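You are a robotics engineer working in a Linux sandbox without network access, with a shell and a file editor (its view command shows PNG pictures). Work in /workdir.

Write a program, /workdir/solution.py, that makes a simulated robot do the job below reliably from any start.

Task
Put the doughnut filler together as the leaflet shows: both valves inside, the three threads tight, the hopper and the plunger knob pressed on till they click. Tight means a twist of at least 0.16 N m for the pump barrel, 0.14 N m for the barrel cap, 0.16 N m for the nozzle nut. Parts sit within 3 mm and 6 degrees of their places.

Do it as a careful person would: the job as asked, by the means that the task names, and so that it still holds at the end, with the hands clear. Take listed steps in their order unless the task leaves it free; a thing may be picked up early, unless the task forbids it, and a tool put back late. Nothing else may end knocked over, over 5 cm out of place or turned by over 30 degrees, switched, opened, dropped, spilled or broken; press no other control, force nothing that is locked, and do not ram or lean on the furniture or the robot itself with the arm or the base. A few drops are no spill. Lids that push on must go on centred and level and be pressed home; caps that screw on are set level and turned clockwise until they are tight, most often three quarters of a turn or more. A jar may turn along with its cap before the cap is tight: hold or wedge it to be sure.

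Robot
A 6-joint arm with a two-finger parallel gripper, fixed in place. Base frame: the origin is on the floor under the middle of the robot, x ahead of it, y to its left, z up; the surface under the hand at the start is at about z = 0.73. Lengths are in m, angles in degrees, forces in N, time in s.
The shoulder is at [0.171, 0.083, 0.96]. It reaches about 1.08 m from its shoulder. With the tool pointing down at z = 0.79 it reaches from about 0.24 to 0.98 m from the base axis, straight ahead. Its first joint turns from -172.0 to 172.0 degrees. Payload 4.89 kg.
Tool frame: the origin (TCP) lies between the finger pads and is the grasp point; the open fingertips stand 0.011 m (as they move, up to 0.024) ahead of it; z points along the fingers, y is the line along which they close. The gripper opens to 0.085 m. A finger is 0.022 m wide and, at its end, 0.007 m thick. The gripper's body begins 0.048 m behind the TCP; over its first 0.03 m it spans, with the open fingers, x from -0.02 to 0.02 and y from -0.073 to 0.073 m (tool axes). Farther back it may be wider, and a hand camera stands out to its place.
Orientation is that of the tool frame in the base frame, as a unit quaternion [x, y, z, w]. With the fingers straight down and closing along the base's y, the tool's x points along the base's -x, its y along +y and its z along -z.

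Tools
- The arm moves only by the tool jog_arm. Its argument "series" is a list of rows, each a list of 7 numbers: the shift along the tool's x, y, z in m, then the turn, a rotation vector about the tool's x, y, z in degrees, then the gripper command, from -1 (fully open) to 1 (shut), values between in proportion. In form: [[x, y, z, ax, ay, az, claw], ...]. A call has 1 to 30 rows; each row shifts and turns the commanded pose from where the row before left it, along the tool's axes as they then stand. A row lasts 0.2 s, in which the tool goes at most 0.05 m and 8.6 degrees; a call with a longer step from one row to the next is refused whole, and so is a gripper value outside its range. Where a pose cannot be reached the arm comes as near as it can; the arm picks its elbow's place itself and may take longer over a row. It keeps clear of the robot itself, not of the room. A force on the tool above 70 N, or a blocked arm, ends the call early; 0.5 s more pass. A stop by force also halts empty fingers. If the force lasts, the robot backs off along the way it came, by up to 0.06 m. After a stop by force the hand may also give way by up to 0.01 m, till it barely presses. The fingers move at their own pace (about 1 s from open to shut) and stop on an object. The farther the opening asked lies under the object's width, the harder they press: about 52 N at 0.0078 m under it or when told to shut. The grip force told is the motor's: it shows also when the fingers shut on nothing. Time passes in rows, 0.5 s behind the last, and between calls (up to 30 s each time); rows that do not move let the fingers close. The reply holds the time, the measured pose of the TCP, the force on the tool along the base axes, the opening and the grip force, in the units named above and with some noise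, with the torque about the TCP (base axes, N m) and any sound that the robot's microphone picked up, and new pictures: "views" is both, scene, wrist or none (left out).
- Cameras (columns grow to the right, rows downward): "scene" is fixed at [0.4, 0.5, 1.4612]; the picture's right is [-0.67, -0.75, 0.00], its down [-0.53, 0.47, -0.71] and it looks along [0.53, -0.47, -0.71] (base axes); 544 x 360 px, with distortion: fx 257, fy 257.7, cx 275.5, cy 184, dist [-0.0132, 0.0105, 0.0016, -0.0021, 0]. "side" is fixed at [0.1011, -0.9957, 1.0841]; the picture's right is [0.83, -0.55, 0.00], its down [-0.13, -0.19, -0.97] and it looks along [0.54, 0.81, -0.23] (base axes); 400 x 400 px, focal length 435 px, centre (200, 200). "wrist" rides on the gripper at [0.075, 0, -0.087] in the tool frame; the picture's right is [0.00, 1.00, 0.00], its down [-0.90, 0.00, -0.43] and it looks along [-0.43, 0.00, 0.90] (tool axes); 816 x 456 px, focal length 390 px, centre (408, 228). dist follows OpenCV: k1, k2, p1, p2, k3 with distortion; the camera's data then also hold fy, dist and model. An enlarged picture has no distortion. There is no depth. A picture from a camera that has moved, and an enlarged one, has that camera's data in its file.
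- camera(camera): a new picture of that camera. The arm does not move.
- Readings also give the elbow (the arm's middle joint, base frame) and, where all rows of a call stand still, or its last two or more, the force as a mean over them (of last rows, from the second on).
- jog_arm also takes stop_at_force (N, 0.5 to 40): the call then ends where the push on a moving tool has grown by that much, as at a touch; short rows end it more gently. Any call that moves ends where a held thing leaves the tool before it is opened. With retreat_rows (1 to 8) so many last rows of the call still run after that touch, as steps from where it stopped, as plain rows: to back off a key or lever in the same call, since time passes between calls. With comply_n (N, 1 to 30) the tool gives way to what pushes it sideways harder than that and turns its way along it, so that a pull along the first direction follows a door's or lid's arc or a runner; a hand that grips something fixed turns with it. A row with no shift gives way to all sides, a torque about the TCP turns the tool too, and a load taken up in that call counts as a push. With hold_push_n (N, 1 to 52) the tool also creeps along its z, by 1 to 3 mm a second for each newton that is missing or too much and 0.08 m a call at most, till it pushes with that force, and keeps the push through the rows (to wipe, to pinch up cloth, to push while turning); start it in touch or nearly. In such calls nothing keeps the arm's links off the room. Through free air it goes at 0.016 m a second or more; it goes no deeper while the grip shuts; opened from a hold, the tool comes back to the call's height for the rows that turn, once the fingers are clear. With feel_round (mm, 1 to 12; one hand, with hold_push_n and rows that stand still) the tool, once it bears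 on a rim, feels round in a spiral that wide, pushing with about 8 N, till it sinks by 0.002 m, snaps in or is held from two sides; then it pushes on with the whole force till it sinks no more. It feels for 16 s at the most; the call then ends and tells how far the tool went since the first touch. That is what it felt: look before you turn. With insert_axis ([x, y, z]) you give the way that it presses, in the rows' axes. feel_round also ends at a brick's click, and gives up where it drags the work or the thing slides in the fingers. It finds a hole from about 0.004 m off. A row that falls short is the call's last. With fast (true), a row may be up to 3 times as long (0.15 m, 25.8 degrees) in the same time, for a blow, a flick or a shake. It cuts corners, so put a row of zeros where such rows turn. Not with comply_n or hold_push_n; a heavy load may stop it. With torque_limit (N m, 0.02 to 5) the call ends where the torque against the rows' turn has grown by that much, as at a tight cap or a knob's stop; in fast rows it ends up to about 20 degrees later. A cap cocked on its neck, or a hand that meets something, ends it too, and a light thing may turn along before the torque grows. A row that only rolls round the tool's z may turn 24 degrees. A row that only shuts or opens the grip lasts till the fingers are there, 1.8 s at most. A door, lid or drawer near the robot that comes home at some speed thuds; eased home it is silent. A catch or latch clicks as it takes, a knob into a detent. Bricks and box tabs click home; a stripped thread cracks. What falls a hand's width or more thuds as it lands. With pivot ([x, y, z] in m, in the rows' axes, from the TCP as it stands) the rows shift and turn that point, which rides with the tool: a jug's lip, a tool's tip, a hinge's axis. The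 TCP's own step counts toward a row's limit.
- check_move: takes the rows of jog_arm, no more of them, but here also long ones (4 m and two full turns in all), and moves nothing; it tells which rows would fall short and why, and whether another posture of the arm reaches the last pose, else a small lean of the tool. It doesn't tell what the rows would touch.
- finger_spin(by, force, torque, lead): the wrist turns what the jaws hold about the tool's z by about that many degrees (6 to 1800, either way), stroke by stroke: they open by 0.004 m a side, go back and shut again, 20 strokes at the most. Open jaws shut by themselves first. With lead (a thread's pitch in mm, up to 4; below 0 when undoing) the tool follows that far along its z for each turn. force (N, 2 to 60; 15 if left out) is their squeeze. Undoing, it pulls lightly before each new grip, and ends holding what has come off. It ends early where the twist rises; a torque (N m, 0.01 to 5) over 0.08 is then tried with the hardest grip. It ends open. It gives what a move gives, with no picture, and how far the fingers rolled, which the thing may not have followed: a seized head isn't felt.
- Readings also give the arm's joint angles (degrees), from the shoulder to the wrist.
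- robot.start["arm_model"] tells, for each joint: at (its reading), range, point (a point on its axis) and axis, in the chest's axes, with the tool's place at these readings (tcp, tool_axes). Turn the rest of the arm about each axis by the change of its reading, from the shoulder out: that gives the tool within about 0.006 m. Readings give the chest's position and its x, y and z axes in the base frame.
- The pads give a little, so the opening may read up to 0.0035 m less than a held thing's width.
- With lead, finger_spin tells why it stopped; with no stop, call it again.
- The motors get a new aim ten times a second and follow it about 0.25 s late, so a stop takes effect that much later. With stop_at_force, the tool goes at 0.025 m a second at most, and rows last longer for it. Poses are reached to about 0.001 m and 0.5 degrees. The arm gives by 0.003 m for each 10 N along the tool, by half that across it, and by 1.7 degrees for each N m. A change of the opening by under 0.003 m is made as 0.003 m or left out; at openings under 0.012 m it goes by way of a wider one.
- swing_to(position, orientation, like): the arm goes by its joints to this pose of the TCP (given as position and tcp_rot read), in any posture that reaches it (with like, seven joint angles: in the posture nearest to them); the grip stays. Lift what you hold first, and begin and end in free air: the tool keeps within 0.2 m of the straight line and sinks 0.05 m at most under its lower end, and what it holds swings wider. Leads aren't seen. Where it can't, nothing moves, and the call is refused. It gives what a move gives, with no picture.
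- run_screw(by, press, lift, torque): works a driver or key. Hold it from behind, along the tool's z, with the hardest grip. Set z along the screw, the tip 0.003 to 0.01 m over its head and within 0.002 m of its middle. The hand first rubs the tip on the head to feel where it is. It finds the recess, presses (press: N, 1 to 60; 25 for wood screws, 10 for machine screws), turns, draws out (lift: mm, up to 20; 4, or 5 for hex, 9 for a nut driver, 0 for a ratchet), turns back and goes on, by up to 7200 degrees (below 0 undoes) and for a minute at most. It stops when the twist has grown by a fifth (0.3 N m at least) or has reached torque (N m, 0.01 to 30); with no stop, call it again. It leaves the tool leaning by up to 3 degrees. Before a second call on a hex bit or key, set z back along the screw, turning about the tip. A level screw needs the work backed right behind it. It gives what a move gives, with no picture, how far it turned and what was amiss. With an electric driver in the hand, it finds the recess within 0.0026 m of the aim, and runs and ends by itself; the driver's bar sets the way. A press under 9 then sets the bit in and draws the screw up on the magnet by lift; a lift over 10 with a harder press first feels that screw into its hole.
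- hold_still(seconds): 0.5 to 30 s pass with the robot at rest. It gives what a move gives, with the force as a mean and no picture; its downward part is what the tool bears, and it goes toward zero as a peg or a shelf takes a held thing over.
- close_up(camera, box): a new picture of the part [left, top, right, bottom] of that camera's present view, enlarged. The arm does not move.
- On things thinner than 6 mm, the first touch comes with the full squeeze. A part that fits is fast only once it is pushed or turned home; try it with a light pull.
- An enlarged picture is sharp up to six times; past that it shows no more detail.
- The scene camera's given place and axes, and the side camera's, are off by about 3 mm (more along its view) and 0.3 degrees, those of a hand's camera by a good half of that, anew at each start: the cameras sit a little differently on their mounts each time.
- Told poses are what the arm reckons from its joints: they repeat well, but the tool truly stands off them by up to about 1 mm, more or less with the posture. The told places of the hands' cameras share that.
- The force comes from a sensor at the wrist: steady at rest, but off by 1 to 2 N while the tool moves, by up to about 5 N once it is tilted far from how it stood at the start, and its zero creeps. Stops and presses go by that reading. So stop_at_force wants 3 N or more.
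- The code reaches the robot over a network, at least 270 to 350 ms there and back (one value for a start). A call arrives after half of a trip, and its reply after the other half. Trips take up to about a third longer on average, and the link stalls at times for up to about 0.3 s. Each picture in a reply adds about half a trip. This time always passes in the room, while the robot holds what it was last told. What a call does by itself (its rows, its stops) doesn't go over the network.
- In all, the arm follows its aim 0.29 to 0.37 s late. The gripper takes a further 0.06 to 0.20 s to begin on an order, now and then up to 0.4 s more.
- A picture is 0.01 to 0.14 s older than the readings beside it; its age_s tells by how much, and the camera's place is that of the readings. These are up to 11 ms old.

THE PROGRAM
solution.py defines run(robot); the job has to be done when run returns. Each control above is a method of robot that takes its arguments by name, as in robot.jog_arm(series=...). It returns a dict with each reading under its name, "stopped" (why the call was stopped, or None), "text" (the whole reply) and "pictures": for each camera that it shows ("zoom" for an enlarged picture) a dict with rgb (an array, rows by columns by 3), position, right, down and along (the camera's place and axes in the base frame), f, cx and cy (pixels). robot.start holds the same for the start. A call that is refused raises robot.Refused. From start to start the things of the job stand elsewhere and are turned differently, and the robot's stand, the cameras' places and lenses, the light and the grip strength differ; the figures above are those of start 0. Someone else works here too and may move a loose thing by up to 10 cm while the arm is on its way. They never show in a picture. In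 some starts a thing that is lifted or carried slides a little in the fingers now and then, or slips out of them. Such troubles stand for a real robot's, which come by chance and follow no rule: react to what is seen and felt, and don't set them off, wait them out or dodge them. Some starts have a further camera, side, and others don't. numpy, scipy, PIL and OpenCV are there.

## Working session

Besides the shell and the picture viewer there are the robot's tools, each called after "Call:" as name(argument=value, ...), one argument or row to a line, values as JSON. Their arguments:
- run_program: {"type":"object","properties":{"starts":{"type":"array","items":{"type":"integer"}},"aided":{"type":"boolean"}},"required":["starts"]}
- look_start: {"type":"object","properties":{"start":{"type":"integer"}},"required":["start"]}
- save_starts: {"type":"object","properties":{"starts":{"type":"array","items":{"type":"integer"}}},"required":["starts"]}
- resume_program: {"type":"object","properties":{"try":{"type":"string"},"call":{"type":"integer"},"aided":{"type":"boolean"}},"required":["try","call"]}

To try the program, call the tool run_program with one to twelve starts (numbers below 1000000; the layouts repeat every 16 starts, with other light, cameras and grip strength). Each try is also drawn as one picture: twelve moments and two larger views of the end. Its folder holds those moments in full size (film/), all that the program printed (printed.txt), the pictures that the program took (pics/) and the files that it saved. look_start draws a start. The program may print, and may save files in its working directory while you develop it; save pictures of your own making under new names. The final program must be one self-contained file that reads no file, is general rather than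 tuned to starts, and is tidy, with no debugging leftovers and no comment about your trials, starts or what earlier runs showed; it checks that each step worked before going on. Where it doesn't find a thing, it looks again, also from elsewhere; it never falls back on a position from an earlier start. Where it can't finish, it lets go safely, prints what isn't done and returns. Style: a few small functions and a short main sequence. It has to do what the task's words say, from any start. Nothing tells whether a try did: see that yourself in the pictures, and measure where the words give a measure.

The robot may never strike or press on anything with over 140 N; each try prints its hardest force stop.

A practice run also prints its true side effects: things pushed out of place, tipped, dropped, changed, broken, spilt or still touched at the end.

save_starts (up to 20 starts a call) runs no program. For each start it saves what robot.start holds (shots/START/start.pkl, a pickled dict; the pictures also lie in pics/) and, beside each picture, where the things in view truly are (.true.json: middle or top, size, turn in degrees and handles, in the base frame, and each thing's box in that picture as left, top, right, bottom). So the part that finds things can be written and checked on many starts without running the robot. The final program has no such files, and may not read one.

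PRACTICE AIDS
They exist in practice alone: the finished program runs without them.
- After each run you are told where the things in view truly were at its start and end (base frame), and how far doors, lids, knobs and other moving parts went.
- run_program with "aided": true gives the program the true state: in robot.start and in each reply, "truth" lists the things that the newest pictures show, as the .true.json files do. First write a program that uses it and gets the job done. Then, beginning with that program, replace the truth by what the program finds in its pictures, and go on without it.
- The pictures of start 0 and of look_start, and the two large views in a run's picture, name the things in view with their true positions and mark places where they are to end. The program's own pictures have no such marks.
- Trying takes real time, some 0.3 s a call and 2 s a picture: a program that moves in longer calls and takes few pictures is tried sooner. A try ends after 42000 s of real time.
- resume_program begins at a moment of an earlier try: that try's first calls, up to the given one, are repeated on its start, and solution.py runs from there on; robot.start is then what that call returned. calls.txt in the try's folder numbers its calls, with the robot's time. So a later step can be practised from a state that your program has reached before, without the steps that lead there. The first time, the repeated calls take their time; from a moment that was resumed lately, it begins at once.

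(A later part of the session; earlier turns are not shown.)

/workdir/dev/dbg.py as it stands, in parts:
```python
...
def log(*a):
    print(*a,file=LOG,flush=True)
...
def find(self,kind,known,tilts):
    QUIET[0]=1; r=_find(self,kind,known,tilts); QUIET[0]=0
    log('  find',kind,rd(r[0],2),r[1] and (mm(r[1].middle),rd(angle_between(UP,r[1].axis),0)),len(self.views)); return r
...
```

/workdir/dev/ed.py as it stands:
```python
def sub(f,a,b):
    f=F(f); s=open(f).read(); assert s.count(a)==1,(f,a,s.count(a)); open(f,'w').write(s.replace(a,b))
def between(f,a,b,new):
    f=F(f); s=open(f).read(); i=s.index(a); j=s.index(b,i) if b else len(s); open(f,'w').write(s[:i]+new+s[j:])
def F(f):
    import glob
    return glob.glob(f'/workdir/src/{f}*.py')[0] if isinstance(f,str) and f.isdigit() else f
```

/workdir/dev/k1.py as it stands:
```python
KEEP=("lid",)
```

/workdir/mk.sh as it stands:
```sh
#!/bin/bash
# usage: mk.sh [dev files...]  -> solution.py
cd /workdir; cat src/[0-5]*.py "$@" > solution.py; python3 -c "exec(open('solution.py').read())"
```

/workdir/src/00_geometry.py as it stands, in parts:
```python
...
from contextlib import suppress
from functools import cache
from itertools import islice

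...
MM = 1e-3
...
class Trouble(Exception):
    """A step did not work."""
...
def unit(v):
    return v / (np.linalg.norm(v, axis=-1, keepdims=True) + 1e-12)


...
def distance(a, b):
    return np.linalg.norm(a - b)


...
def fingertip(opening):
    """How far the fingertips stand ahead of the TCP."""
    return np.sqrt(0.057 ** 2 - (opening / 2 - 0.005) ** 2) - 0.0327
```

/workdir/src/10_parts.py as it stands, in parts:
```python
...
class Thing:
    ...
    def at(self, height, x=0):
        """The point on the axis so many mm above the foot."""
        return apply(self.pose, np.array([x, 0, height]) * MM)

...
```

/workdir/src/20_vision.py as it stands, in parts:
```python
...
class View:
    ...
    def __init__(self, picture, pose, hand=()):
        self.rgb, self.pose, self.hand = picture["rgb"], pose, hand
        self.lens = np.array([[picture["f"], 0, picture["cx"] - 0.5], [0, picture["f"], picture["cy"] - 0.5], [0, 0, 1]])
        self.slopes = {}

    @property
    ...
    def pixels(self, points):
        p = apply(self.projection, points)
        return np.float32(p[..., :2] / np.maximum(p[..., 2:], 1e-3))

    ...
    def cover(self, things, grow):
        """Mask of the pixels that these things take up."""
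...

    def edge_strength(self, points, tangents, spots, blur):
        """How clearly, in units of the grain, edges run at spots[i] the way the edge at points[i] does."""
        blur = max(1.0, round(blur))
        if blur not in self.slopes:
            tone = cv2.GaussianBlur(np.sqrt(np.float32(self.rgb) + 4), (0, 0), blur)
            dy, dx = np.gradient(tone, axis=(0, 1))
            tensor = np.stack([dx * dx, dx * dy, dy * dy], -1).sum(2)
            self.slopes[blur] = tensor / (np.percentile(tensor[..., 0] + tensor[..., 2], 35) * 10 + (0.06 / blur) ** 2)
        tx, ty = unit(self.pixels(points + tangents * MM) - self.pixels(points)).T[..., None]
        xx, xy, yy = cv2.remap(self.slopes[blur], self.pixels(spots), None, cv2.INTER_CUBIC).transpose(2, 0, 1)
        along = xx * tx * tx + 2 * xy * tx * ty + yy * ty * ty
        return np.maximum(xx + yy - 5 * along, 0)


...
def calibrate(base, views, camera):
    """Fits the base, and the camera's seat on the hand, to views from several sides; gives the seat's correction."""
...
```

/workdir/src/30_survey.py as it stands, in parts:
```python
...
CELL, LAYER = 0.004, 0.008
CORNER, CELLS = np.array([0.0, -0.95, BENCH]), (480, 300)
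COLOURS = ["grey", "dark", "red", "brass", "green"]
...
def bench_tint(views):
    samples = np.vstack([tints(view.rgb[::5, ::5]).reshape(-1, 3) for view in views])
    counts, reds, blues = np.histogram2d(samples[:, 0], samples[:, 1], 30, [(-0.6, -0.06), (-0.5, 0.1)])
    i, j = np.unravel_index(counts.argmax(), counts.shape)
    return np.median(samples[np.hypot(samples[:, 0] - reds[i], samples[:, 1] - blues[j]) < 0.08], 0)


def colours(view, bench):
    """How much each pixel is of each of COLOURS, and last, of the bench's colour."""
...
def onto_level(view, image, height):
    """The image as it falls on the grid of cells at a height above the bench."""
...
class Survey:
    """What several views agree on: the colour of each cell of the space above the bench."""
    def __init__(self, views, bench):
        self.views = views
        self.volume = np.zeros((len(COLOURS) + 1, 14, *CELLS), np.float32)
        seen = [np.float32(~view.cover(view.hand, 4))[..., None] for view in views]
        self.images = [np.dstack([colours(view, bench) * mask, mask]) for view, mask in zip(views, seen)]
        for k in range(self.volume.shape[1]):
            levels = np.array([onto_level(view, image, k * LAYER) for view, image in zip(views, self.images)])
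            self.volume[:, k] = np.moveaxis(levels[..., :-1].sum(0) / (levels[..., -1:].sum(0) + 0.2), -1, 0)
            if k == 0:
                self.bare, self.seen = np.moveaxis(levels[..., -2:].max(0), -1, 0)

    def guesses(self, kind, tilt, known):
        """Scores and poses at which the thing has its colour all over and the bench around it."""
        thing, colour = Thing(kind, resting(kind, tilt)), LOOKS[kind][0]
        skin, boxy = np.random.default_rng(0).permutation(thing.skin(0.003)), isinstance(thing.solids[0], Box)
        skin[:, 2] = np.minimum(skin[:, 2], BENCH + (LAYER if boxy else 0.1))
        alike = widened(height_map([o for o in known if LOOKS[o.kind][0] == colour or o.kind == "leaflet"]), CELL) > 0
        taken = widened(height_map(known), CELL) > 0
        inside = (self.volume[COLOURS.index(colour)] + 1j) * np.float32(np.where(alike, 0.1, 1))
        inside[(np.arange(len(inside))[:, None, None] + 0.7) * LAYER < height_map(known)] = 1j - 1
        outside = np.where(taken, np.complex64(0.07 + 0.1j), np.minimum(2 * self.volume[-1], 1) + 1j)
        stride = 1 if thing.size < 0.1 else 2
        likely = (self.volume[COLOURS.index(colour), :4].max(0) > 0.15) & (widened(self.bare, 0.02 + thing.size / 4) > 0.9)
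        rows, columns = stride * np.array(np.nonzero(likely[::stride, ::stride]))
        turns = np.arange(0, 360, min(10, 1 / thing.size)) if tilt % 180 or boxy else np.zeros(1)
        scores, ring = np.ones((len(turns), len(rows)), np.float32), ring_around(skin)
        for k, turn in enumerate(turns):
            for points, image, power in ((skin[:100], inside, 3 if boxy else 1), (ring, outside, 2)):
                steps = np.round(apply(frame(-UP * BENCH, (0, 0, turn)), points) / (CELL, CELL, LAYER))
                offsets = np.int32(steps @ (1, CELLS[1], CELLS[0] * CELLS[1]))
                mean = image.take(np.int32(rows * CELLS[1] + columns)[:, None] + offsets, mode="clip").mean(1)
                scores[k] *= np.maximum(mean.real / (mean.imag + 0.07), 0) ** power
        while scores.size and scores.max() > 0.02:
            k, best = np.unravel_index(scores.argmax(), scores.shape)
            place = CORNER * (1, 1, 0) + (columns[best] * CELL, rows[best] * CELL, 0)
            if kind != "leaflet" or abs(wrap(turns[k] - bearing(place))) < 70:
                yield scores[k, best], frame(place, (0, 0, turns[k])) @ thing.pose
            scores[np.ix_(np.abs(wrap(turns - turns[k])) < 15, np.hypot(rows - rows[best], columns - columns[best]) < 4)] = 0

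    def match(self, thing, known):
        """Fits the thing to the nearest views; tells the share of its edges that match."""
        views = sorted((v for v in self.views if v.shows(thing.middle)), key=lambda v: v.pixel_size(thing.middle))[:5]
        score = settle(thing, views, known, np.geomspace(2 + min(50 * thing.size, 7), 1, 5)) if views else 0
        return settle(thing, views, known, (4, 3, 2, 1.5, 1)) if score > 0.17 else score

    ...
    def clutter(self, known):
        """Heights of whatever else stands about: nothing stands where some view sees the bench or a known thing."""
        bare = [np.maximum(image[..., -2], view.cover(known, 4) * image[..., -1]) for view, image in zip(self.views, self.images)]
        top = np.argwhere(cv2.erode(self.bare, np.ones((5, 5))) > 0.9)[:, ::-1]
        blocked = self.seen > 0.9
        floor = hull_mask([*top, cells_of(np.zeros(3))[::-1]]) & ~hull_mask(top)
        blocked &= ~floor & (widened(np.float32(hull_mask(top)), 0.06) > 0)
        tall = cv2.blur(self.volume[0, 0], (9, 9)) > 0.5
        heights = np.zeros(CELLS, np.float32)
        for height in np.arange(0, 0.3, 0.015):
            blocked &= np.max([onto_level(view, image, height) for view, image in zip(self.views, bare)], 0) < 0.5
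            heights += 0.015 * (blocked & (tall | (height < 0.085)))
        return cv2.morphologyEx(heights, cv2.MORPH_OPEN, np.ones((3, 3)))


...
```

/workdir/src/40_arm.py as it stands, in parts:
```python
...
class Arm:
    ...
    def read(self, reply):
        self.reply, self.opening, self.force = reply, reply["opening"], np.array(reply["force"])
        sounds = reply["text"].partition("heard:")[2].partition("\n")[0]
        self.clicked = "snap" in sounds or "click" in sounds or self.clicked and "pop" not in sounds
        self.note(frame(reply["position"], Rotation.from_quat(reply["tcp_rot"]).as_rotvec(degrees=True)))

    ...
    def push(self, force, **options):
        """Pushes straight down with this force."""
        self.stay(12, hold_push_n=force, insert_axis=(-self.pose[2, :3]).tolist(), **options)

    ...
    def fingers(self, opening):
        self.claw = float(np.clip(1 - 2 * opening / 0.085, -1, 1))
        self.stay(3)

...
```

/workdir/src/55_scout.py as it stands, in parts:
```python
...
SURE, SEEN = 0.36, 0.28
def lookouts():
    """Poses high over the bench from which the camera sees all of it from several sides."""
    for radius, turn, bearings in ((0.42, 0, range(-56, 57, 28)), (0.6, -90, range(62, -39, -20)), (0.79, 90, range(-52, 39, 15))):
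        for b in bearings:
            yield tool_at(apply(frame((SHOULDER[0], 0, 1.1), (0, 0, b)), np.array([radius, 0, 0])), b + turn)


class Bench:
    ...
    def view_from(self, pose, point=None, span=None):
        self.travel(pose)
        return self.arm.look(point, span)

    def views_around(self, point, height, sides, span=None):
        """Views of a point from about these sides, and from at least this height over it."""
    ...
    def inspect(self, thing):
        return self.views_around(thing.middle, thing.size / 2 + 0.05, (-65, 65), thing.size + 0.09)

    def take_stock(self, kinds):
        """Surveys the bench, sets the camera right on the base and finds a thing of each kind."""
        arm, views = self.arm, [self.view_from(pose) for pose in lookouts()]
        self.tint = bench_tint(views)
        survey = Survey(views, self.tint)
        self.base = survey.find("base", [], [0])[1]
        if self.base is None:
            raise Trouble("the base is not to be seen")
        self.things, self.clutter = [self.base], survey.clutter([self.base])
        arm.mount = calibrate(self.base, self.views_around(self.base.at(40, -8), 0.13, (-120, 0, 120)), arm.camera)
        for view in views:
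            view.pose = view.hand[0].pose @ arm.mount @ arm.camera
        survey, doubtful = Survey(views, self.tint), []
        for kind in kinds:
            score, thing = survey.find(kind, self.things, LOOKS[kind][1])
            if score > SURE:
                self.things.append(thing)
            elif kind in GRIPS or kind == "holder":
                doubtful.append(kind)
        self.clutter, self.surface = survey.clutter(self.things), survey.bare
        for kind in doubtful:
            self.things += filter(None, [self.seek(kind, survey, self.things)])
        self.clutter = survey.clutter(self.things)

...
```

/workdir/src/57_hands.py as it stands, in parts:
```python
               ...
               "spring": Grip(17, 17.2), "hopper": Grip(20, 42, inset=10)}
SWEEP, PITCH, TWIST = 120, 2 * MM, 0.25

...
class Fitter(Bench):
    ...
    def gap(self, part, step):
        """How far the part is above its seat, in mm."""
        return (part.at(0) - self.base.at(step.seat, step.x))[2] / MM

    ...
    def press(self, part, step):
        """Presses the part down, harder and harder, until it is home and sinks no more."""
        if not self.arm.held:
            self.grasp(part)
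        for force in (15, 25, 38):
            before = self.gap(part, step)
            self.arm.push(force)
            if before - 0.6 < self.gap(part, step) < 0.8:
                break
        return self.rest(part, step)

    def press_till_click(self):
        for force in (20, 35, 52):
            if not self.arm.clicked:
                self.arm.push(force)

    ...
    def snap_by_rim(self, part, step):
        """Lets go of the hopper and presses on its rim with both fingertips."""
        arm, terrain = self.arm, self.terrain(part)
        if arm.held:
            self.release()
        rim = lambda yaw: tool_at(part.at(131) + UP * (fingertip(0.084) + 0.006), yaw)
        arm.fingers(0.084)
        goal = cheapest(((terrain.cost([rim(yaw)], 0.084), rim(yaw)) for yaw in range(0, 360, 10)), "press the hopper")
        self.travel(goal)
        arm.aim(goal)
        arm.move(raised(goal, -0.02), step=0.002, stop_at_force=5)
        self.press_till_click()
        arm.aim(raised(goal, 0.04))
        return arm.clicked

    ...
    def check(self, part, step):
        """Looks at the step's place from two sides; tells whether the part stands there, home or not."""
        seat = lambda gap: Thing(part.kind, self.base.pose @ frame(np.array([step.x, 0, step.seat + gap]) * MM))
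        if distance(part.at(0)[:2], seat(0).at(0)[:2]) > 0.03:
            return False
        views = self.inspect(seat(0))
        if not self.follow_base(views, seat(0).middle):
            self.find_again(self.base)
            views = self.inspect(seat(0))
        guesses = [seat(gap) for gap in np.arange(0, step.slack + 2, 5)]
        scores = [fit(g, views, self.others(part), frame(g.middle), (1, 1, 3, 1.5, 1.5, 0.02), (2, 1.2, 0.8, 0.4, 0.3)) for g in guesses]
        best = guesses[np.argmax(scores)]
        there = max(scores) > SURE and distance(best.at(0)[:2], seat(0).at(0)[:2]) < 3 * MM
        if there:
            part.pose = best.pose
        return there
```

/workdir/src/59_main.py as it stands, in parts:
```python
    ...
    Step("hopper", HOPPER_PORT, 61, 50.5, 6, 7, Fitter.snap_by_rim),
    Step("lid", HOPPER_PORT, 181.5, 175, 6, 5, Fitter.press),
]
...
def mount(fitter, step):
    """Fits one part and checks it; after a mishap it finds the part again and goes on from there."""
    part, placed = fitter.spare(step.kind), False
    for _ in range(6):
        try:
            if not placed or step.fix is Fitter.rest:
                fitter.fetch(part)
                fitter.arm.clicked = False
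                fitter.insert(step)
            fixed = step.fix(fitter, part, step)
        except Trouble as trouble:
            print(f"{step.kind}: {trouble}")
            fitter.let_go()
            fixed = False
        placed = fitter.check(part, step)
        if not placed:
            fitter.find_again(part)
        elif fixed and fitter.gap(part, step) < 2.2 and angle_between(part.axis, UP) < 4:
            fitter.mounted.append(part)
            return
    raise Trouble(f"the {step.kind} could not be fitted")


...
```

```bash
cd /workdir && cat > /tmp/e.py <<'E'
exec(open('/workdir/dev/ed.py').read())
sub('00','from functools import cache\n','from functools import cache, lru_cache\n')
sub('20','''        self.slopes = {}
''','')
between('20','    def edge_strength','        along = xx','''    @lru_cache(16)
    def slopes(self, blur):
        """The products of the picture's gradients, in units of its grain."""
        tone = cv2.GaussianBlur(np.sqrt(np.float32(self.rgb) + 4), (0, 0), blur)
        dy, dx = np.gradient(tone, axis=(0, 1))
        tensor = np.dstack([cv2.transform(product, np.ones((1, 3))) for product in (dx * dx, dx * dy, dy * dy)])
        return tensor / np.float32(np.percentile(tensor[..., 0] + tensor[..., 2], 35) * 10 + (0.06 / blur) ** 2)

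    def edge_strength(self, points, tangents, spots, blur):
        """How clearly edges run at spots[i] the way the edge at points[i] does."""
        tx, ty = unit(self.pixels(points + tangents * MM) - self.pixels(points)).T[..., None]
        xx, xy, yy = cv2.remap(self.slopes(max(1, round(blur))), self.pixels(spots), None, cv2.INTER_CUBIC).transpose(2, 0, 1)
''')
between('30','        self.views = views\n','    def guesses','''        self.views, self.images = views, []
        sums, best = np.zeros((14, *CELLS, len(COLOURS) + 2), np.float32), 0
        for view in views:
            seen = np.float32(~view.cover(view.hand, 4))[..., None]
            image = np.dstack([colours(view, bench) * seen, seen])
            for k, layer in enumerate(sums):
                layer += onto_level(view, image, k * LAYER)
            best = np.maximum(best, onto_level(view, image, 0)[..., -2:])
            self.images.append(np.float16(image[..., -2:]))
        sums /= sums[..., -1:] + 0.2
        self.volume, (self.bare, self.seen) = np.moveaxis(sums[..., :-1], -1, 0), np.moveaxis(best, -1, 0)

''')
sub('30','''bare = [np.maximum(image[..., -2], view.cover(known, 4) * image[..., -1]) for view, image in zip(self.views, self.images)]''',
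'''bare = [np.float32(np.maximum(image[..., 0], view.cover(known, 4) * image[..., 1])) for view, image in zip(self.views, self.images)]''')
sub('30','''        inside = (self.volume[COLOURS.index(colour)] + 1j) * np.float32(np.where(alike, 0.1, 1))
''','''        inside = np.ascontiguousarray((self.volume[COLOURS.index(colour)] + 1j) * np.float32(np.where(alike, 0.1, 1)))
''')
sub('30','''outside = np.where(taken, np.complex64(0.07 + 0.1j), np.minimum(2 * self.volume[-1], 1) + 1j)''','''outside = np.ascontiguousarray(np.where(taken, np.complex64(0.07 + 0.1j), np.minimum(2 * self.volume[-1], 1) + 1j))''')
sub('55','''        for view in views:
            view.pose = view.hand[0].pose @ arm.mount @ arm.camera
''','''        del survey
        for view in views:
            view.pose = view.hand[0].pose @ arm.mount @ arm.camera
''')
sub('57','''        for force in (15, 25, 38):
            before = self.gap(part, step)
            self.arm.push(force)
            if before - 0.6''','''        self.arm.push(12)
        for force in (20, 28, 36):
            before = self.gap(part, step)
            self.arm.push(force)
            if before - 0.6''')
sub('57','for force in (20, 35, 52):','for force in range(12, 53, 8):')
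sub('57','fingertip(0.084) + 0.006','fingertip(RIM) + 0.006'); sub('57','arm.fingers(0.084)','arm.fingers(RIM)'); sub('57','[rim(yaw)], 0.084)','[rim(yaw)], RIM)')
sub('57','SWEEP, PITCH, TWIST = 120, 2 * MM, 0.25','SWEEP, PITCH, TWIST, RIM = 120, 2 * MM, 0.25, 82.5 * MM')
sub('57','''        if distance(part.at(0)[:2], seat(0).at(0)[:2]) > 0.03:
            return False
        views = self.inspect(seat(0))
''','''        near = distance(part.at(0)[:2], seat(0).at(0)[:2]) < 0.03
        views = self.inspect(seat(0))
''')
sub('57','there = max(scores) > SURE and','there = near and max(scores) > SURE and')
sub('59','181.5, 175, 6, 5,','181.5, 174.3, 6, 5,')
sub('59','< 2.2 and','< 2.7 and')
E
python3 /tmp/e.py; ./mk.sh dev/hook.py dev/dbg.py dev/k1.py; OMP_NUM_THREADS=1 /usr/bin/time -v python3 dev/t_survey.py 48 52 2>&1 | grep -E "^[0-9]|Maximum res|Error|File"
```

```text
(no output)
```

```bash
cd /workdir && cat > /tmp/e.py <<'E'
exec(open('/workdir/dev/ed.py').read())
between('55','    def take_stock','        for kind in kinds','''    def find_base(self, survey):
        self.base = survey.find("base", [], [0])[1]
        if self.base is None:
            raise Trouble("the base is not to be seen")
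        self.things, self.clutter = [self.base], survey.clutter([self.base])

    def take_stock(self, kinds):
        """Surveys the bench, sets the camera right on the base and finds a thing of each kind."""
        arm, views = self.arm, [self.view_from(pose) for pose in lookouts()]
        self.tint = bench_tint(views)
        self.find_base(Survey(views, self.tint))
        arm.mount = calibrate(self.base, self.views_around(self.base.at(40, -8), 0.13, (-120, 0, 120)), arm.camera)
        for view in views:
            view.pose = view.hand[0].pose @ arm.mount @ arm.camera
        survey, doubtful = Survey(views, self.tint), []
''')
E
python3 /tmp/e.py; echo 'KEEP=()' > dev/k1.py; ./mk.sh dev/hook.py dev/dbg.py dev/k1.py
cat > dev/sum.sh <<'E'
#!/bin/bash
# usage: sum.sh 019 -> one line per start
for d in /workdir/runs/$1_start*; do echo -n "${d##*start}: "; awk '
/^CHECK/{printf "%s%s:%s ",substr($2,1,3),($3=="True"?"":"-NO"),$4}
/ tighten /{if($2!="True")printf "[loose] "}
/heard/&&/~/{match($0,/heard: [a-z, ]*/); printf "<%s> ",substr($0,RSTART+7,RLENGTH-7)}
/!!/{printf "\n   %s | ",$0}
/force on the tool passed|blocked/{printf "[FORCE] "}
/left the tool/{if($0!~/w8[0-9]/)printf "[LEFT] "}
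/^ push.*feel/{printf "feel "}
/check_held/{if($5+0<0.4||$(NF-4)+0>2.5)printf "(held %s %s %sdeg) ",$2,$4,$(NF-4)}
/^STATE/{t=$4} END{print "t=" t}' $d/log.txt; done
E
chmod +x dev/sum.sh; sed -i 's/\$5+0<0.4/$4+0<0.4/' dev/sum.sh; dev/sum.sh 019
```

```text
80: val:1.7 val:1.3 noz:1.2 feel nut:1.4 bar:0.3 pis:0.9 feel cap:1.0 spr:-2.1 <snap> kno:1.1 feel <snap > [FORCE] hop:0.2 lid:-0.2 t=1966.6
81: 
     !! grasp the valve is not where it was | val-NO:-41.1 val:0.5 val:0.4 noz:0.0 nut:1.0 bar:-0.2 pis:0.6 feel cap:0.5 spr:-1.2 <snap> kno:0.6 feel <snap> hop:0.1 lid:-0.2 t=2113.3
83: t=
84: t=
86: t=
87: val:1.3 val:1.6 noz:0.5 nut:1.1 bar:0.4 pis:-0.1 feel cap:0.7 spr:-1.9 (held knob 0.26 0.0deg) <snap> kno:1.2 <snap> hop:-0.2 lid:-0.6 t=2080.5
88: val:-0.2 val:0.5 noz:-0.1 feel nut:1.1 bar:-0.1 pis:0.6 feel cap:0.5 spr:0.2 <snap> kno:0.5 <snap> hop:0.2 lid:-0.5 t=1923.6
89: t=
90: t=
92: val:1.3 
     !! grasp the valve is not where it was | val-NO:-41.1 val:2.0 noz:0.2 nut:1.0 bar:-0.0 pis:0.5 feel cap:0.6 spr:-0.1 <snap> kno:0.2 feel <snap> hop:0.0 lid:-0.2 t=2262.9
93: val:0.6 val:1.0 noz:0.2 nut:0.6 
     !! fetch the barrel is not where it was | bar-NO:-21.4 bar:-0.1 pis:-0.4 feel cap:0.1 spr:0.5 <snap> kno:0.6 <snap> hop:-0.0 lid:-0.7 t=2037.3
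94: t=
```

Call:
run_program(
  starts=[99,100,101,102,105,106,107,110,111],
)

```text
start 99: the program ran to its end; ended at 1982 s after 1080 calls; force stops 0; side effects: none; picture: runs/020_start99/film.png
truly, at the start (base frame, m): filler base middle [0.571, -0.112, 0.76], turned -87.0 degrees; valve middle [0.53, 0.404, 0.748], turned 141.0 degrees; valve middle [0.459, -0.108, 0.748], turned 112.0 degrees; piston middle [0.641, -0.298, 0.791], turned -107.0 degrees; return spring middle [0.535, -0.311, 0.745], turned 46.0 degrees; filling nozzle middle [0.783, -0.35, 0.772], turned -167.0 degrees; hopper lid middle [0.666, 0.305, 0.747], turned -106.0 degrees; pump barrel middle [0.508, -0.421, 0.749], turned 149.0 degrees; barrel cap middle [0.387, -0.039, 0.738], turned 39.0 degrees; plunger knob middle [0.687, -0.017, 0.744], turned 180.0 degrees; nozzle nut middle [0.408, -0.213, 0.738], turned -92.0 degrees; hopper middle [0.636, 0.155, 0.802], turned -82.0 degrees; draining board middle [0.593, 0.136, 0.739], turned -82.0 degrees; piston holder middle [0.641, -0.298, 0.741], turned -107.0 degrees; leaflet middle [0.855, -0.073, 0.863], turned -88.0 degrees
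truly, at the end (base frame, m): filler base middle [0.57, -0.111, 0.76], turned -87.0 degrees; valve middle [0.576, -0.195, 0.789], turned 81.0 degrees; valve middle [0.566, -0.035, 0.789], turned 121.0 degrees; piston middle [0.571, -0.123, 0.837], turned -97.0 degrees; return spring middle [0.571, -0.123, 0.866], turned 67.0 degrees; filling nozzle middle [0.575, -0.195, 0.827], turned -157.0 degrees; hopper lid middle [0.566, -0.035, 0.921], turned -146.0 degrees; pump barrel middle [0.571, -0.123, 0.808], turned 87.0 degrees; barrel cap middle [0.571, -0.123, 0.843], turned -147.0 degrees; plunger knob middle [0.571, -0.123, 0.898], turned 160.0 degrees; nozzle nut middle [0.575, -0.195, 0.784], turned 3.0 degrees; hopper middle [0.566, -0.035, 0.846], turned -120.0 degrees; draining board middle [0.593, 0.136, 0.739], turned -82.0 degrees; leaflet middle [0.855, -0.073, 0.863], turned -88.0 degrees; piston holder middle [0.641, -0.298, 0.741], turned -107.0 degrees

start 100: the program ran to its end; ended at 2274 s after 1241 calls; force stops 0; side effects: none; picture: runs/020_start100/film.png
truly, at the start (base frame, m): filler base middle [0.706, 0.179, 0.76], turned 1.0 degrees; valve middle [0.562, 0.496, 0.748], turned 148.0 degrees; valve middle [0.513, 0.227, 0.748], turned -25.0 degrees; piston middle [0.756, 0.011, 0.791], turned -104.0 degrees; return spring middle [0.767, -0.148, 0.745], turned 63.0 degrees; filling nozzle middle [0.79, -0.088, 0.772], turned 175.0 degrees; hopper lid middle [0.454, 0.526, 0.747], turned 29.0 degrees; pump barrel middle [0.447, -0.058, 0.749], turned 100.0 degrees; barrel cap middle [0.586, 0.052, 0.738], turned 161.0 degrees; plunger knob middle [0.828, 0.059, 0.744], turned -172.0 degrees; nozzle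 nut middle [0.663, 0.02, 0.738], turned 91.0 degrees; hopper middle [0.79, 0.513, 0.775], turned 166.0 degrees; piston holder middle [0.756, 0.011, 0.741], turned -104.0 degrees; draining board middle [0.725, 0.402, 0.739], turned -76.0 degrees
truly, at the end (base frame, m): filler base middle [0.705, 0.179, 0.76], turned 1.0 degrees; valve middle [0.789, 0.18, 0.789], turned 117.0 degrees; valve middle [0.629, 0.177, 0.789], turned -35.0 degrees; piston middle [0.717, 0.179, 0.837], turned -94.0 degrees; return spring middle [0.717, 0.178, 0.866], turned 82.0 degrees; filling nozzle middle [0.789, 0.18, 0.827], turned -167.0 degrees; hopper lid middle [0.629, 0.176, 0.921], turned -11.0 degrees; pump barrel middle [0.717, 0.179, 0.808], turned -116.0 degrees; barrel cap middle [0.717, 0.179, 0.843], turned -157.0 degrees; plunger knob middle [0.717, 0.179, 0.898], turned -161.0 degrees; nozzle nut middle [0.789, 0.18, 0.784], turned -80.0 degrees; hopper middle [0.629, 0.177, 0.846], turned -64.0 degrees; piston holder middle [0.756, 0.011, 0.741], turned -104.0 degrees; draining board middle [0.725, 0.402, 0.739], turned -76.0 degrees; leaflet middle [0.967, 0.215, 0.863], turned -90.0 degrees
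hopper: the fingers missed the hopper

start 101: the program ran to its end; ended at 2247 s after 1139 calls; force stops 0; side effects: none; picture: runs/020_start101/film.png
truly, at the start (base frame, m): filler base middle [0.578, -0.185, 0.76], turned -90.0 degrees; valve middle [0.401, -0.106, 0.748], turned 109.0 degrees; valve middle [0.762, 0.111, 0.748], turned -167.0 degrees; piston middle [0.636, -0.45, 0.791], turned -69.0 degrees; return spring middle [0.545, -0.369, 0.745], turned 165.0 degrees; filling nozzle middle [0.721, -0.44, 0.772], turned -171.0 degrees; hopper lid middle [0.73, 0.29, 0.747], turned -71.0 degrees; pump barrel middle [0.453, -0.191, 0.749], turned 135.0 degrees; barrel cap middle [0.48, -0.419, 0.738], turned -150.0 degrees; plunger knob middle [0.56, -0.473, 0.744], turned 102.0 degrees; nozzle nut middle [0.663, -0.353, 0.738], turned -61.0 degrees; hopper middle [0.704, -0.168, 0.77], turned -2.0 degrees; draining board middle [0.598, 0.04, 0.739], turned -90.0 degrees; leaflet middle [0.867, -0.185, 0.863], turned -90.0 degrees
truly, at the end (base frame, m): filler base middle [0.578, -0.184, 0.76], turned -90.0 degrees; valve middle [0.579, -0.269, 0.789], turned 49.0 degrees; valve middle [0.579, -0.109, 0.789], turned 161.0 degrees; piston middle [0.579, -0.196, 0.837], turned -48.0 degrees; return spring middle [0.579, -0.196, 0.866], turned -174.0 degrees; filling nozzle middle [0.579, -0.268, 0.827], turned -171.0 degrees; hopper lid middle [0.579, -0.108, 0.921], turned -111.0 degrees; pump barrel middle [0.579, -0.196, 0.808], turned -160.0 degrees; barrel cap middle [0.579, -0.196, 0.843], turned -49.0 degrees; plunger knob middle [0.579, -0.196, 0.898], turned 122.0 degrees; nozzle nut middle [0.579, -0.268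, 0.784], turned -28.0 degrees; hopper middle [0.578, -0.108, 0.846], turned 71.0 degrees; draining board middle [0.598, 0.04, 0.739], turned -90.0 degrees; leaflet middle [0.867, -0.185, 0.863], turned -90.0 degrees
valve: the fingers missed the valve

start 102: the program ran to its end; ended at 1980 s after 1054 calls; force stops 0; side effects: none; picture: runs/020_start102/film.png
truly, at the start (base frame, m): filler base middle [0.735, 0.111, 0.76], turned 78.0 degrees; valve middle [0.571, 0.139, 0.748], turned 47.0 degrees; valve middle [0.615, 0.189, 0.748], turned -71.0 degrees; piston middle [0.926, -0.032, 0.791], turned -123.0 degrees; return spring middle [0.887, 0.073, 0.745], turned 60.0 degrees; filling nozzle middle [0.752, -0.125, 0.772], turned 139.0 degrees; hopper lid middle [0.677, 0.561, 0.747], turned 145.0 degrees; pump barrel middle [0.578, 0.022, 0.749], turned -8.0 degrees; barrel cap middle [0.879, -0.151, 0.738], turned -116.0 degrees; plunger knob middle [0.542, 0.237, 0.744], turned -51.0 degrees; nozzle nut middle [0.63, -0.106, 0.738], turned 19.0 degrees; hopper middle [0.882, 0.573, 0.77], turned -78.0 degrees; draining board middle [0.748, 0.39, 0.739], turned -90.0 degrees
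truly, at the end (base frame, m): filler base middle [0.734, 0.111, 0.76], turned 78.0 degrees; valve middle [0.751, 0.193, 0.789], turned 48.0 degrees; valve middle [0.719, 0.037, 0.789], turned -90.0 degrees; piston middle [0.736, 0.123, 0.837], turned -115.0 degrees; return spring middle [0.736, 0.125, 0.866], turned 60.0 degrees; filling nozzle middle [0.751, 0.193, 0.827], turned 160.0 degrees; hopper lid middle [0.718, 0.037, 0.921], turned 105.0 degrees; pump barrel middle [0.736, 0.123, 0.808], turned -147.0 degrees; barrel cap middle [0.736, 0.123, 0.843], turned -31.0 degrees; plunger knob middle [0.736, 0.123, 0.898], turned -61.0 degrees; nozzle nut middle [0.751, 0.194, 0.784], turned 147.0 degrees; hopper middle [0.718, 0.037, 0.846], turned 78.0 degrees; piston holder middle [0.926, -0.032, 0.741], turned -123.0 degrees; leaflet middle [1.021, 0.245, 0.863], turned -91.0 degrees; order ticket middle [0.698, -0.268, 0.769], turned -90.0 degrees; ticket holder middle [0.698, -0.268, 0.742], turned -90.0 degrees

start 105: the program ran to its end; ended at 1979 s after 1069 calls; force stops 0; side effects: none; picture: runs/020_start105/film.png
truly, at the start (base frame, m): filler base middle [0.425, -0.16, 0.76], turned 178.0 degrees; valve middle [0.462, -0.27, 0.748], turned 150.0 degrees; valve middle [0.713, -0.184, 0.748], turned -26.0 degrees; piston middle [0.664, -0.512, 0.791], turned -99.0 degrees; return spring middle [0.64, -0.6, 0.745], turned -167.0 degrees; filling nozzle middle [0.629, -0.249, 0.772], turned 32.0 degrees; hopper lid middle [0.607, 0.23, 0.747], turned -71.0 degrees; pump barrel middle [0.425, -0.473, 0.749], turned -156.0 degrees; barrel cap middle [0.418, -0.339, 0.738], turned -29.0 degrees; plunger knob middle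 [0.549, -0.289, 0.744], turned 129.0 degrees; nozzle nut middle [0.389, -0.556, 0.738], turned -173.0 degrees; hopper middle [0.614, 0.076, 0.775], turned -147.0 degrees; piston holder middle [0.664, -0.512, 0.741], turned -99.0 degrees; order ticket middle [0.548, -0.668, 0.769], turned -90.0 degrees
truly, at the end (base frame, m): filler base middle [0.424, -0.16, 0.76], turned 178.0 degrees; valve middle [0.5, -0.162, 0.789], turned 160.0 degrees; valve middle [0.341, -0.157, 0.789], turned -46.0 degrees; piston middle [0.412, -0.159, 0.838], turned -89.0 degrees; return spring middle [0.413, -0.158, 0.866], turned -147.0 degrees; filling nozzle middle [0.34, -0.157, 0.827], turned 102.0 degrees; hopper lid middle [0.5, -0.162, 0.921], turned -121.0 degrees; pump barrel middle [0.412, -0.159, 0.808], turned -126.0 degrees; barrel cap middle [0.412, -0.159, 0.843], turned 70.0 degrees; plunger knob middle [0.413, -0.159, 0.898], turned 130.0 degrees; nozzle nut middle [0.34, -0.157, 0.784], turned -67.0 degrees; hopper middle [0.5, -0.162, 0.846], turned 49.0 degrees; draining board middle [0.643, -0.013, 0.739], turned -90.0 degrees; leaflet middle [0.853, -0.314, 0.863], turned -93.0 degrees

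start 106: the program ran to its end; ended at 2056 s after 1135 calls; force stops 0; side effects: none; picture: runs/020_start106/film.png
truly, at the start (base frame, m): filler base middle [0.571, -0.237, 0.76], turned -90.0 degrees; valve middle [0.463, 0.021, 0.748], turned 104.0 degrees; valve middle [0.669, -0.062, 0.748], turned -112.0 degrees; piston middle [0.704, -0.376, 0.791], turned -113.0 degrees; return spring middle [0.568, -0.489, 0.745], turned -139.0 degrees; filling nozzle middle [0.402, -0.233, 0.772], turned 16.0 degrees; hopper lid middle [0.348, 0.143, 0.747], turned -99.0 degrees; pump barrel middle [0.691, -0.228, 0.749], turned 143.0 degrees; barrel cap middle [0.779, -0.555, 0.738], turned 105.0 degrees; plunger knob middle [0.465, -0.346, 0.744], turned 178.0 degrees; nozzle nut middle [0.66, -0.464, 0.738], turned -10.0 degrees; hopper middle [0.437, -0.071, 0.77], turned -12.0 degrees
truly, at the end (base frame, m): filler base middle [0.57, -0.237, 0.76], turned -90.0 degrees; valve middle [0.57, -0.161, 0.789], turned 13.0 degrees; valve middle [0.57, -0.321, 0.789], turned -133.0 degrees; piston middle [0.57, -0.249, 0.837], turned -113.0 degrees; return spring middle [0.57, -0.248, 0.866], turned -128.0 degrees; filling nozzle middle [0.571, -0.321, 0.827], turned 12.0 degrees; hopper lid middle [0.57, -0.161, 0.921], turned -29.0 degrees; pump barrel middle [0.571, -0.249, 0.808], turned -156.0 degrees; barrel cap middle [0.571, -0.249, 0.843], turned -171.0 degrees; plunger knob middle [0.57, -0.249, 0.898], turned -173.0 degrees; nozzle nut middle [0.571, -0.321, 0.784], turned 128.0 degrees; hopper middle [0.57, -0.161, 0.846], turned 50.0 degrees; draining board middle [0.598, 0.04, 0.739], turned -90.0 degrees; leaflet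 middle [0.861, -0.233, 0.863], turned -88.0 degrees; piston holder middle [0.704, -0.376, 0.741], turned -113.0 degrees

start 107: the program ran to its end; ended at 1918 s after 1095 calls; force stops 0; side effects: none; picture: runs/020_start107/film.png
truly, at the start (base frame, m): filler base middle [0.579, -0.289, 0.76], turned -86.0 degrees; valve middle [0.734, -0.159, 0.748], turned 114.0 degrees; valve middle [0.461, -0.241, 0.748], turned -66.0 degrees; piston middle [0.753, -0.522, 0.791], turned -52.0 degrees; return spring middle [0.739, -0.317, 0.745], turned -140.0 degrees; filling nozzle middle [0.707, -0.372, 0.772], turned 92.0 degrees; hopper lid middle [0.645, 0.126, 0.747], turned 120.0 degrees; pump barrel middle [0.549, -0.506, 0.749], turned -171.0 degrees; barrel cap middle [0.395, -0.276, 0.738], turned -4.0 degrees; plunger knob middle [0.358, -0.441, 0.744], turned -131.0 degrees; nozzle nut middle [0.334, -0.539, 0.738], turned 167.0 degrees; hopper middle [0.406, -0.11, 0.77], turned 160.0 degrees; draining board middle [0.598, -0.06, 0.739], turned -90.0 degrees
truly, at the end (base frame, m): filler base middle [0.579, -0.289, 0.76], turned -86.0 degrees; valve middle [0.586, -0.373, 0.789], turned 85.0 degrees; piston middle [0.58, -0.301, 0.837], turned -46.0 degrees; return spring middle [0.581, -0.301, 0.866], turned -149.0 degrees; filling nozzle middle [0.585, -0.372, 0.827], turned 81.0 degrees; hopper lid middle [0.574, -0.213, 0.921], turned 80.0 degrees; pump barrel middle [0.58, -0.301, 0.808], turned -148.0 degrees; barrel cap middle [0.58, -0.301, 0.843], turned 82.0 degrees; plunger knob middle [0.58, -0.301, 0.898], turned -101.0 degrees; nozzle nut middle [0.585, -0.373, 0.784], turned -103.0 degrees; hopper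 middle [0.574, -0.213, 0.846], turned 60.0 degrees; draining board middle [0.598, -0.06, 0.739], turned -90.0 degrees; leaflet middle [0.874, -0.244, 0.863], turned -89.0 degrees

start 110: the program ran to its end; ended at 2289 s after 1190 calls; force stops 0; side effects: none; picture: runs/020_start110/film.png
truly, at the start (base frame, m): filler base middle [0.626, -0.16, 0.76], turned 88.0 degrees; valve middle [0.743, -0.071, 0.748], turned -66.0 degrees; valve middle [0.769, -0.161, 0.748], turned -14.0 degrees; piston middle [0.715, -0.507, 0.791], turned -87.0 degrees; filling nozzle middle [0.761, -0.343, 0.772], turned 162.0 degrees; hopper lid middle [0.806, 0.259, 0.747], turned 179.0 degrees; pump barrel middle [0.552, -0.332, 0.749], turned -43.0 degrees; barrel cap middle [0.655, -0.422, 0.738], turned 105.0 degrees; plunger knob middle [0.736, -0.273, 0.744], turned 57.0 degrees; nozzle nut middle [0.459, -0.206, 0.738], turned -111.0 degrees; hopper middle [0.72, 0.071, 0.802], turned -114.0 degrees; draining board middle [0.674, 0.078, 0.739], turned -114.0 degrees
truly, at the end (base frame, m): filler base middle [0.626, -0.159, 0.76], turned 88.0 degrees; valve middle [0.623, -0.236, 0.789], turned -35.0 degrees; piston middle [0.626, -0.147, 0.837], turned -67.0 degrees; return spring middle [0.627, -0.147, 0.866], turned 27.0 degrees; filling nozzle middle [0.629, -0.075, 0.827], turned -178.0 degrees; hopper lid middle [0.623, -0.235, 0.921], turned 129.0 degrees; pump barrel middle [0.626, -0.147, 0.808], turned -132.0 degrees; barrel cap middle [0.626, -0.147, 0.843], turned -149.0 degrees; plunger knob middle [0.626, -0.147, 0.898], turned 57.0 degrees; nozzle nut middle [0.629, -0.075, 0.784], turned -24.0 degrees; hopper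 middle [0.623, -0.235, 0.846], turned -148.0 degrees; leaflet middle [0.967, -0.185, 0.863], turned -90.0 degrees; piston holder middle [0.715, -0.507, 0.741], turned -87.0 degrees; draining board middle [0.674, 0.078, 0.739], turned -114.0 degrees
valve: the valve is not where it was

start 111: the program ran to its end; ended at 2302 s after 1186 calls; force stops 0; side effects: none; picture: runs/020_start111/film.png
truly, at the start (base frame, m): filler base middle [0.555, 0.22, 0.76], turned -152.0 degrees; valve middle [0.496, 0.492, 0.752], turned -94.0 degrees; valve middle [0.72, 0.303, 0.748], turned -46.0 degrees; piston middle [0.86, 0.214, 0.791], turned -31.0 degrees; return spring middle [0.956, 0.236, 0.745], turned 23.0 degrees; filling nozzle middle [0.918, 0.053, 0.772], turned -86.0 degrees; hopper lid middle [0.348, 0.602, 0.747], turned 43.0 degrees; pump barrel middle [0.979, 0.185, 0.749], turned -127.0 degrees; barrel cap middle [0.746, 0.169, 0.738], turned 130.0 degrees; plunger knob middle [0.782, 0.107, 0.744], turned 8.0 degrees; nozzle nut middle [0.711, 0.0, 0.738], turned 153.0 degrees; hopper middle [0.611, 0.488, 0.775], turned 15.0 degrees; order ticket middle [0.895, -0.05, 0.769], turned -45.0 degrees
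truly, at the end (base frame, m): filler base middle [0.554, 0.22, 0.76], turned -152.0 degrees; valve middle [0.48, 0.18, 0.789], turned -119.0 degrees; valve middle [0.622, 0.256, 0.789], turned -47.0 degrees; piston middle [0.544, 0.214, 0.838], turned -32.0 degrees; return spring middle [0.992, 0.276, 0.745], turned 24.0 degrees; filling nozzle middle [0.48, 0.181, 0.827], turned -66.0 degrees; hopper lid middle [0.348, 0.602, 0.747], turned 43.0 degrees; pump barrel middle [0.544, 0.215, 0.808], turned -76.0 degrees; barrel cap middle [0.544, 0.215, 0.843], turned -132.0 degrees; plunger knob middle [0.782, 0.107, 0.744], turned 8.0 degrees; nozzle nut middle [0.48, 0.181, 0.784], turned -112.0 degrees; hopper middle [0.611, 0.488, 0.775], turned 15.0 degrees; piston holder middle [0.86, 0.214, 0.741], turned -31.0 degrees; order ticket middle [0.895, -0.05, 0.769], turned -45.0 degrees; ticket holder middle [0.895, -0.05, 0.742], turned -45.0 degrees; sealed strawberry doughnut middle [1.037, -0.068, 0.77], turned -45.0 degrees
spring: the spring is not where it was
spring: there is no room to take the spring
spring: there is no room to take the spring
spring: there is no room to take the spring
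spring: there is no room to take the spring
spring: there is no room to take the spring
Stopped: the spring could not be fitted. Not done: spring, knob, hopper, lid
```

```bash
cd /workdir && dev/sum.sh 020
grep -B12 -A8 '!! grasp' runs/020_start100/log.txt | cut -c1-150; grep -B4 -A6 '!! grasp' runs/020_start101/log.txt | cut -c1-150
```

```text
100: val:2.0 val:1.2 noz:1.0 nut:1.6 (held barrel 0.36 0.0deg) (held barrel 0.45 8.5deg) bar:0.2 pis:0.5 feel cap:1.1 spr:-2.5 <snap> kno:1.3 
     !! grasp the fingers missed the hopper | hop-NO:-34.5 (held hopper 0.22 0.0deg) (held hopper 0.52 13.6deg) (held hopper 0.8 2.9deg) <snap > hop:-0.1 lid:0.4 t=2272.9
101: 
     !! grasp the fingers missed the valve | val-NO:-40.9 val:0.5 val:0.6 noz:0.2 nut:1.0 bar:0.1 pis:0.0 cap:0.3 spr:1.1 <snap> kno:0.7 <snap> <pop > hop:-0.3 <snap> hop:-0.3 lid:-0.0 t=2246.6
102: val:1.2 val:0.9 noz:0.4 nut:1.3 bar:0.3 pis:0.7 feel cap:0.6 spr:-0.5 <snap> kno:0.7 <snap> hop:0.1 lid:0.0 t=1979.4
105: val:1.4 val:1.8 noz:0.1 nut:1.6 bar:0.1 pis:0.6 cap:1.0 spr:-1.0 (held knob 0.24 0.0deg) <snap> kno:0.3 <snap> hop:-0.0 lid:0.4 t=1978.2
106: val:1.7 val:2.0 noz:0.8 nut:1.9 bar:0.9 pis:0.9 feel cap:1.1 spr:-1.5 <snap> kno:1.1 <snap> hop:0.2 lid:0.3 t=2055.8
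107: val:1.5 val:1.4 noz:0.6 nut:1.2 bar:0.3 pis:1.0 feel cap:0.9 spr:-1.0 <snap> kno:0.4 <snap> hop:0.1 lid:0.5 t=1917.8
110: val:1.2 
     !! grasp the valve is not where it was | val-NO:-41.1 val:1.2 noz:0.6 nut:1.3 bar:0.5 pis:0.9 cap:0.9 spr:-0.7 <snap> kno:0.9 feel <snap> hop:0.1 lid:0.4 t=2288.0
111: val:0.2 val:0.1 noz:-0.1 nut:1.1 bar:0.1 pis:0.7 cap:0.2 
     !! grasp the spring is not where it was | spr-NO:-120.9 
     !! grasp there is no room to take the spring | spr-NO:-120.9 
     !! grasp there is no room to take the spring | spr-NO:-120.9 
     !! grasp there is no room to take the spring | spr-NO:-120.9 
     !! grasp there is no room to take the spring | spr-NO:-120.9 
     !! grasp there is no room to take the spring | spr-NO:-120.9 t=1816.1
99: val:0.9 val:1.1 noz:0.6 nut:0.7 bar:0.1 pis:0.4 cap:0.7 spr:-1.0 <snap> kno:0.5 feel <snap> hop:0.1 lid:0.4 t=1981.0
   fit#79 hopper look_over 0.63 moved [-0.2, 0.5, 2.6] 0.4 tilt 83.5 z 37.6
   fit#80 hopper grasp 0.63 moved [0.1, 0.3, -0.5] 0.1 tilt 83.6 z 37.1
   fit#81 hopper grasp 0.76 moved [1.2, 1.5, 0.4] 0.4 tilt 83.8 z 37.3
 grasp hopper t1947 z51.0 F[0.4, -1.6, 0.2] w41.9/52 inhand [18.2, -1.1, 11.8] lean 6.0
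   fit#82 hopper check_held 0.7 moved [0.0, -0.0, 0.0] 0.0 tilt 84.0 z 66.7
   fit#83 hopper check_held 0.7 moved [0.0, -0.0, 0.0] 0.2 tilt 84.2 z 66.7
   fit#84 hopper check_held 0.69 moved [-0.1, -0.1, 0.0] 0.0 tilt 68.0 z 39.9
   fit#85 hopper check_held 0.69 moved [0.0, -0.1, -0.1] 0.3 tilt 67.8 z 39.8
    ~ t1981 z33.3 F[1.3, -1.2, 0.7] w41.9/52 stopped in row 8: F
 lower gap -1.4 off [-0.1, -0.3] tilt 68.0 t1981 z33.3 F[1.3, -1.2, 0.7] w41.9/52
   fit#86 hopper look_over 0.6 moved [-1.3, -0.7, -1.0] 0.3 tilt 67.7 z 15.8
   fit#87 hopper grasp 0.8 moved [-0.0, -0.2, 0.1] 0.2 tilt 67.9 z 15.9
  !! grasp the fingers missed the hopper
   fit#87 base check 0.65 moved [-0.2, -0.3, -0.0] 0.0 tilt 0.0 z -0.0
   fit#88 hopper check 0.22 moved [-0.2, -0.3, -2.2] 0.6 tilt 0.6 z 48.2
   fit#89 hopper check 0.22 moved [-0.8, -0.3, -3.9] 1.3 tilt 1.3 z 51.5
CHECK hopper False -34.5 tilt 67.9 t2050 z231.5 F[0.3, -0.9, 0.0] w85.1/0
  find hopper 0.64 ([367.8, 269.1, 770.4], 67.0) 4
   fit#90 hopper confirm 0.58 moved [0.3, 0.4, 0.5] 0.3 tilt 66.5 z 15.1
   fit#91 hopper look_over 0.6 moved [-0.1, 0.2, 0.1] 0.0 tilt 66.5 z 15.2
   fit#92 hopper grasp 0.73 moved [-0.1, -0.7, 0.9] 0.5 tilt 67.0 z 16.1
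  find valve 0.54 ([399.9, -107.0, 748.0], 0.0) 18
STOCK mount [-0.7, 1.3, 0.1] [0.18, -0.07, -0.08]
STATE 0 time 137.1
   fit#1 valve grasp 0.72 moved [0.7, -0.2, 0.0] 0.0 tilt 0.0 z -0.0
  !! grasp the fingers missed the valve
   fit#1 base check 0.69 moved [0.2, -0.1, -0.0] 0.0 tilt 0.0 z -0.1
   fit#2 valve check 0.25 moved [-0.2, -0.5, -1.6] 0.6 tilt 0.6 z 39.3
   fit#3 valve check 0.18 moved [-0.1, -1.6, 0.4] 2.2 tilt 2.2 z 46.3
CHECK valve False -40.9 tilt 0.0 t208 z126.0 F[0.2, 0.0, 0.2] w84.6/0
  find valve 0.45 ([798.9, 99.2, 738.6], 104.0) 4
   fit#4 valve confirm 0.5 moved [-0.1, 0.3, 0.7] 0.6 tilt 103.9 z 13.6
```

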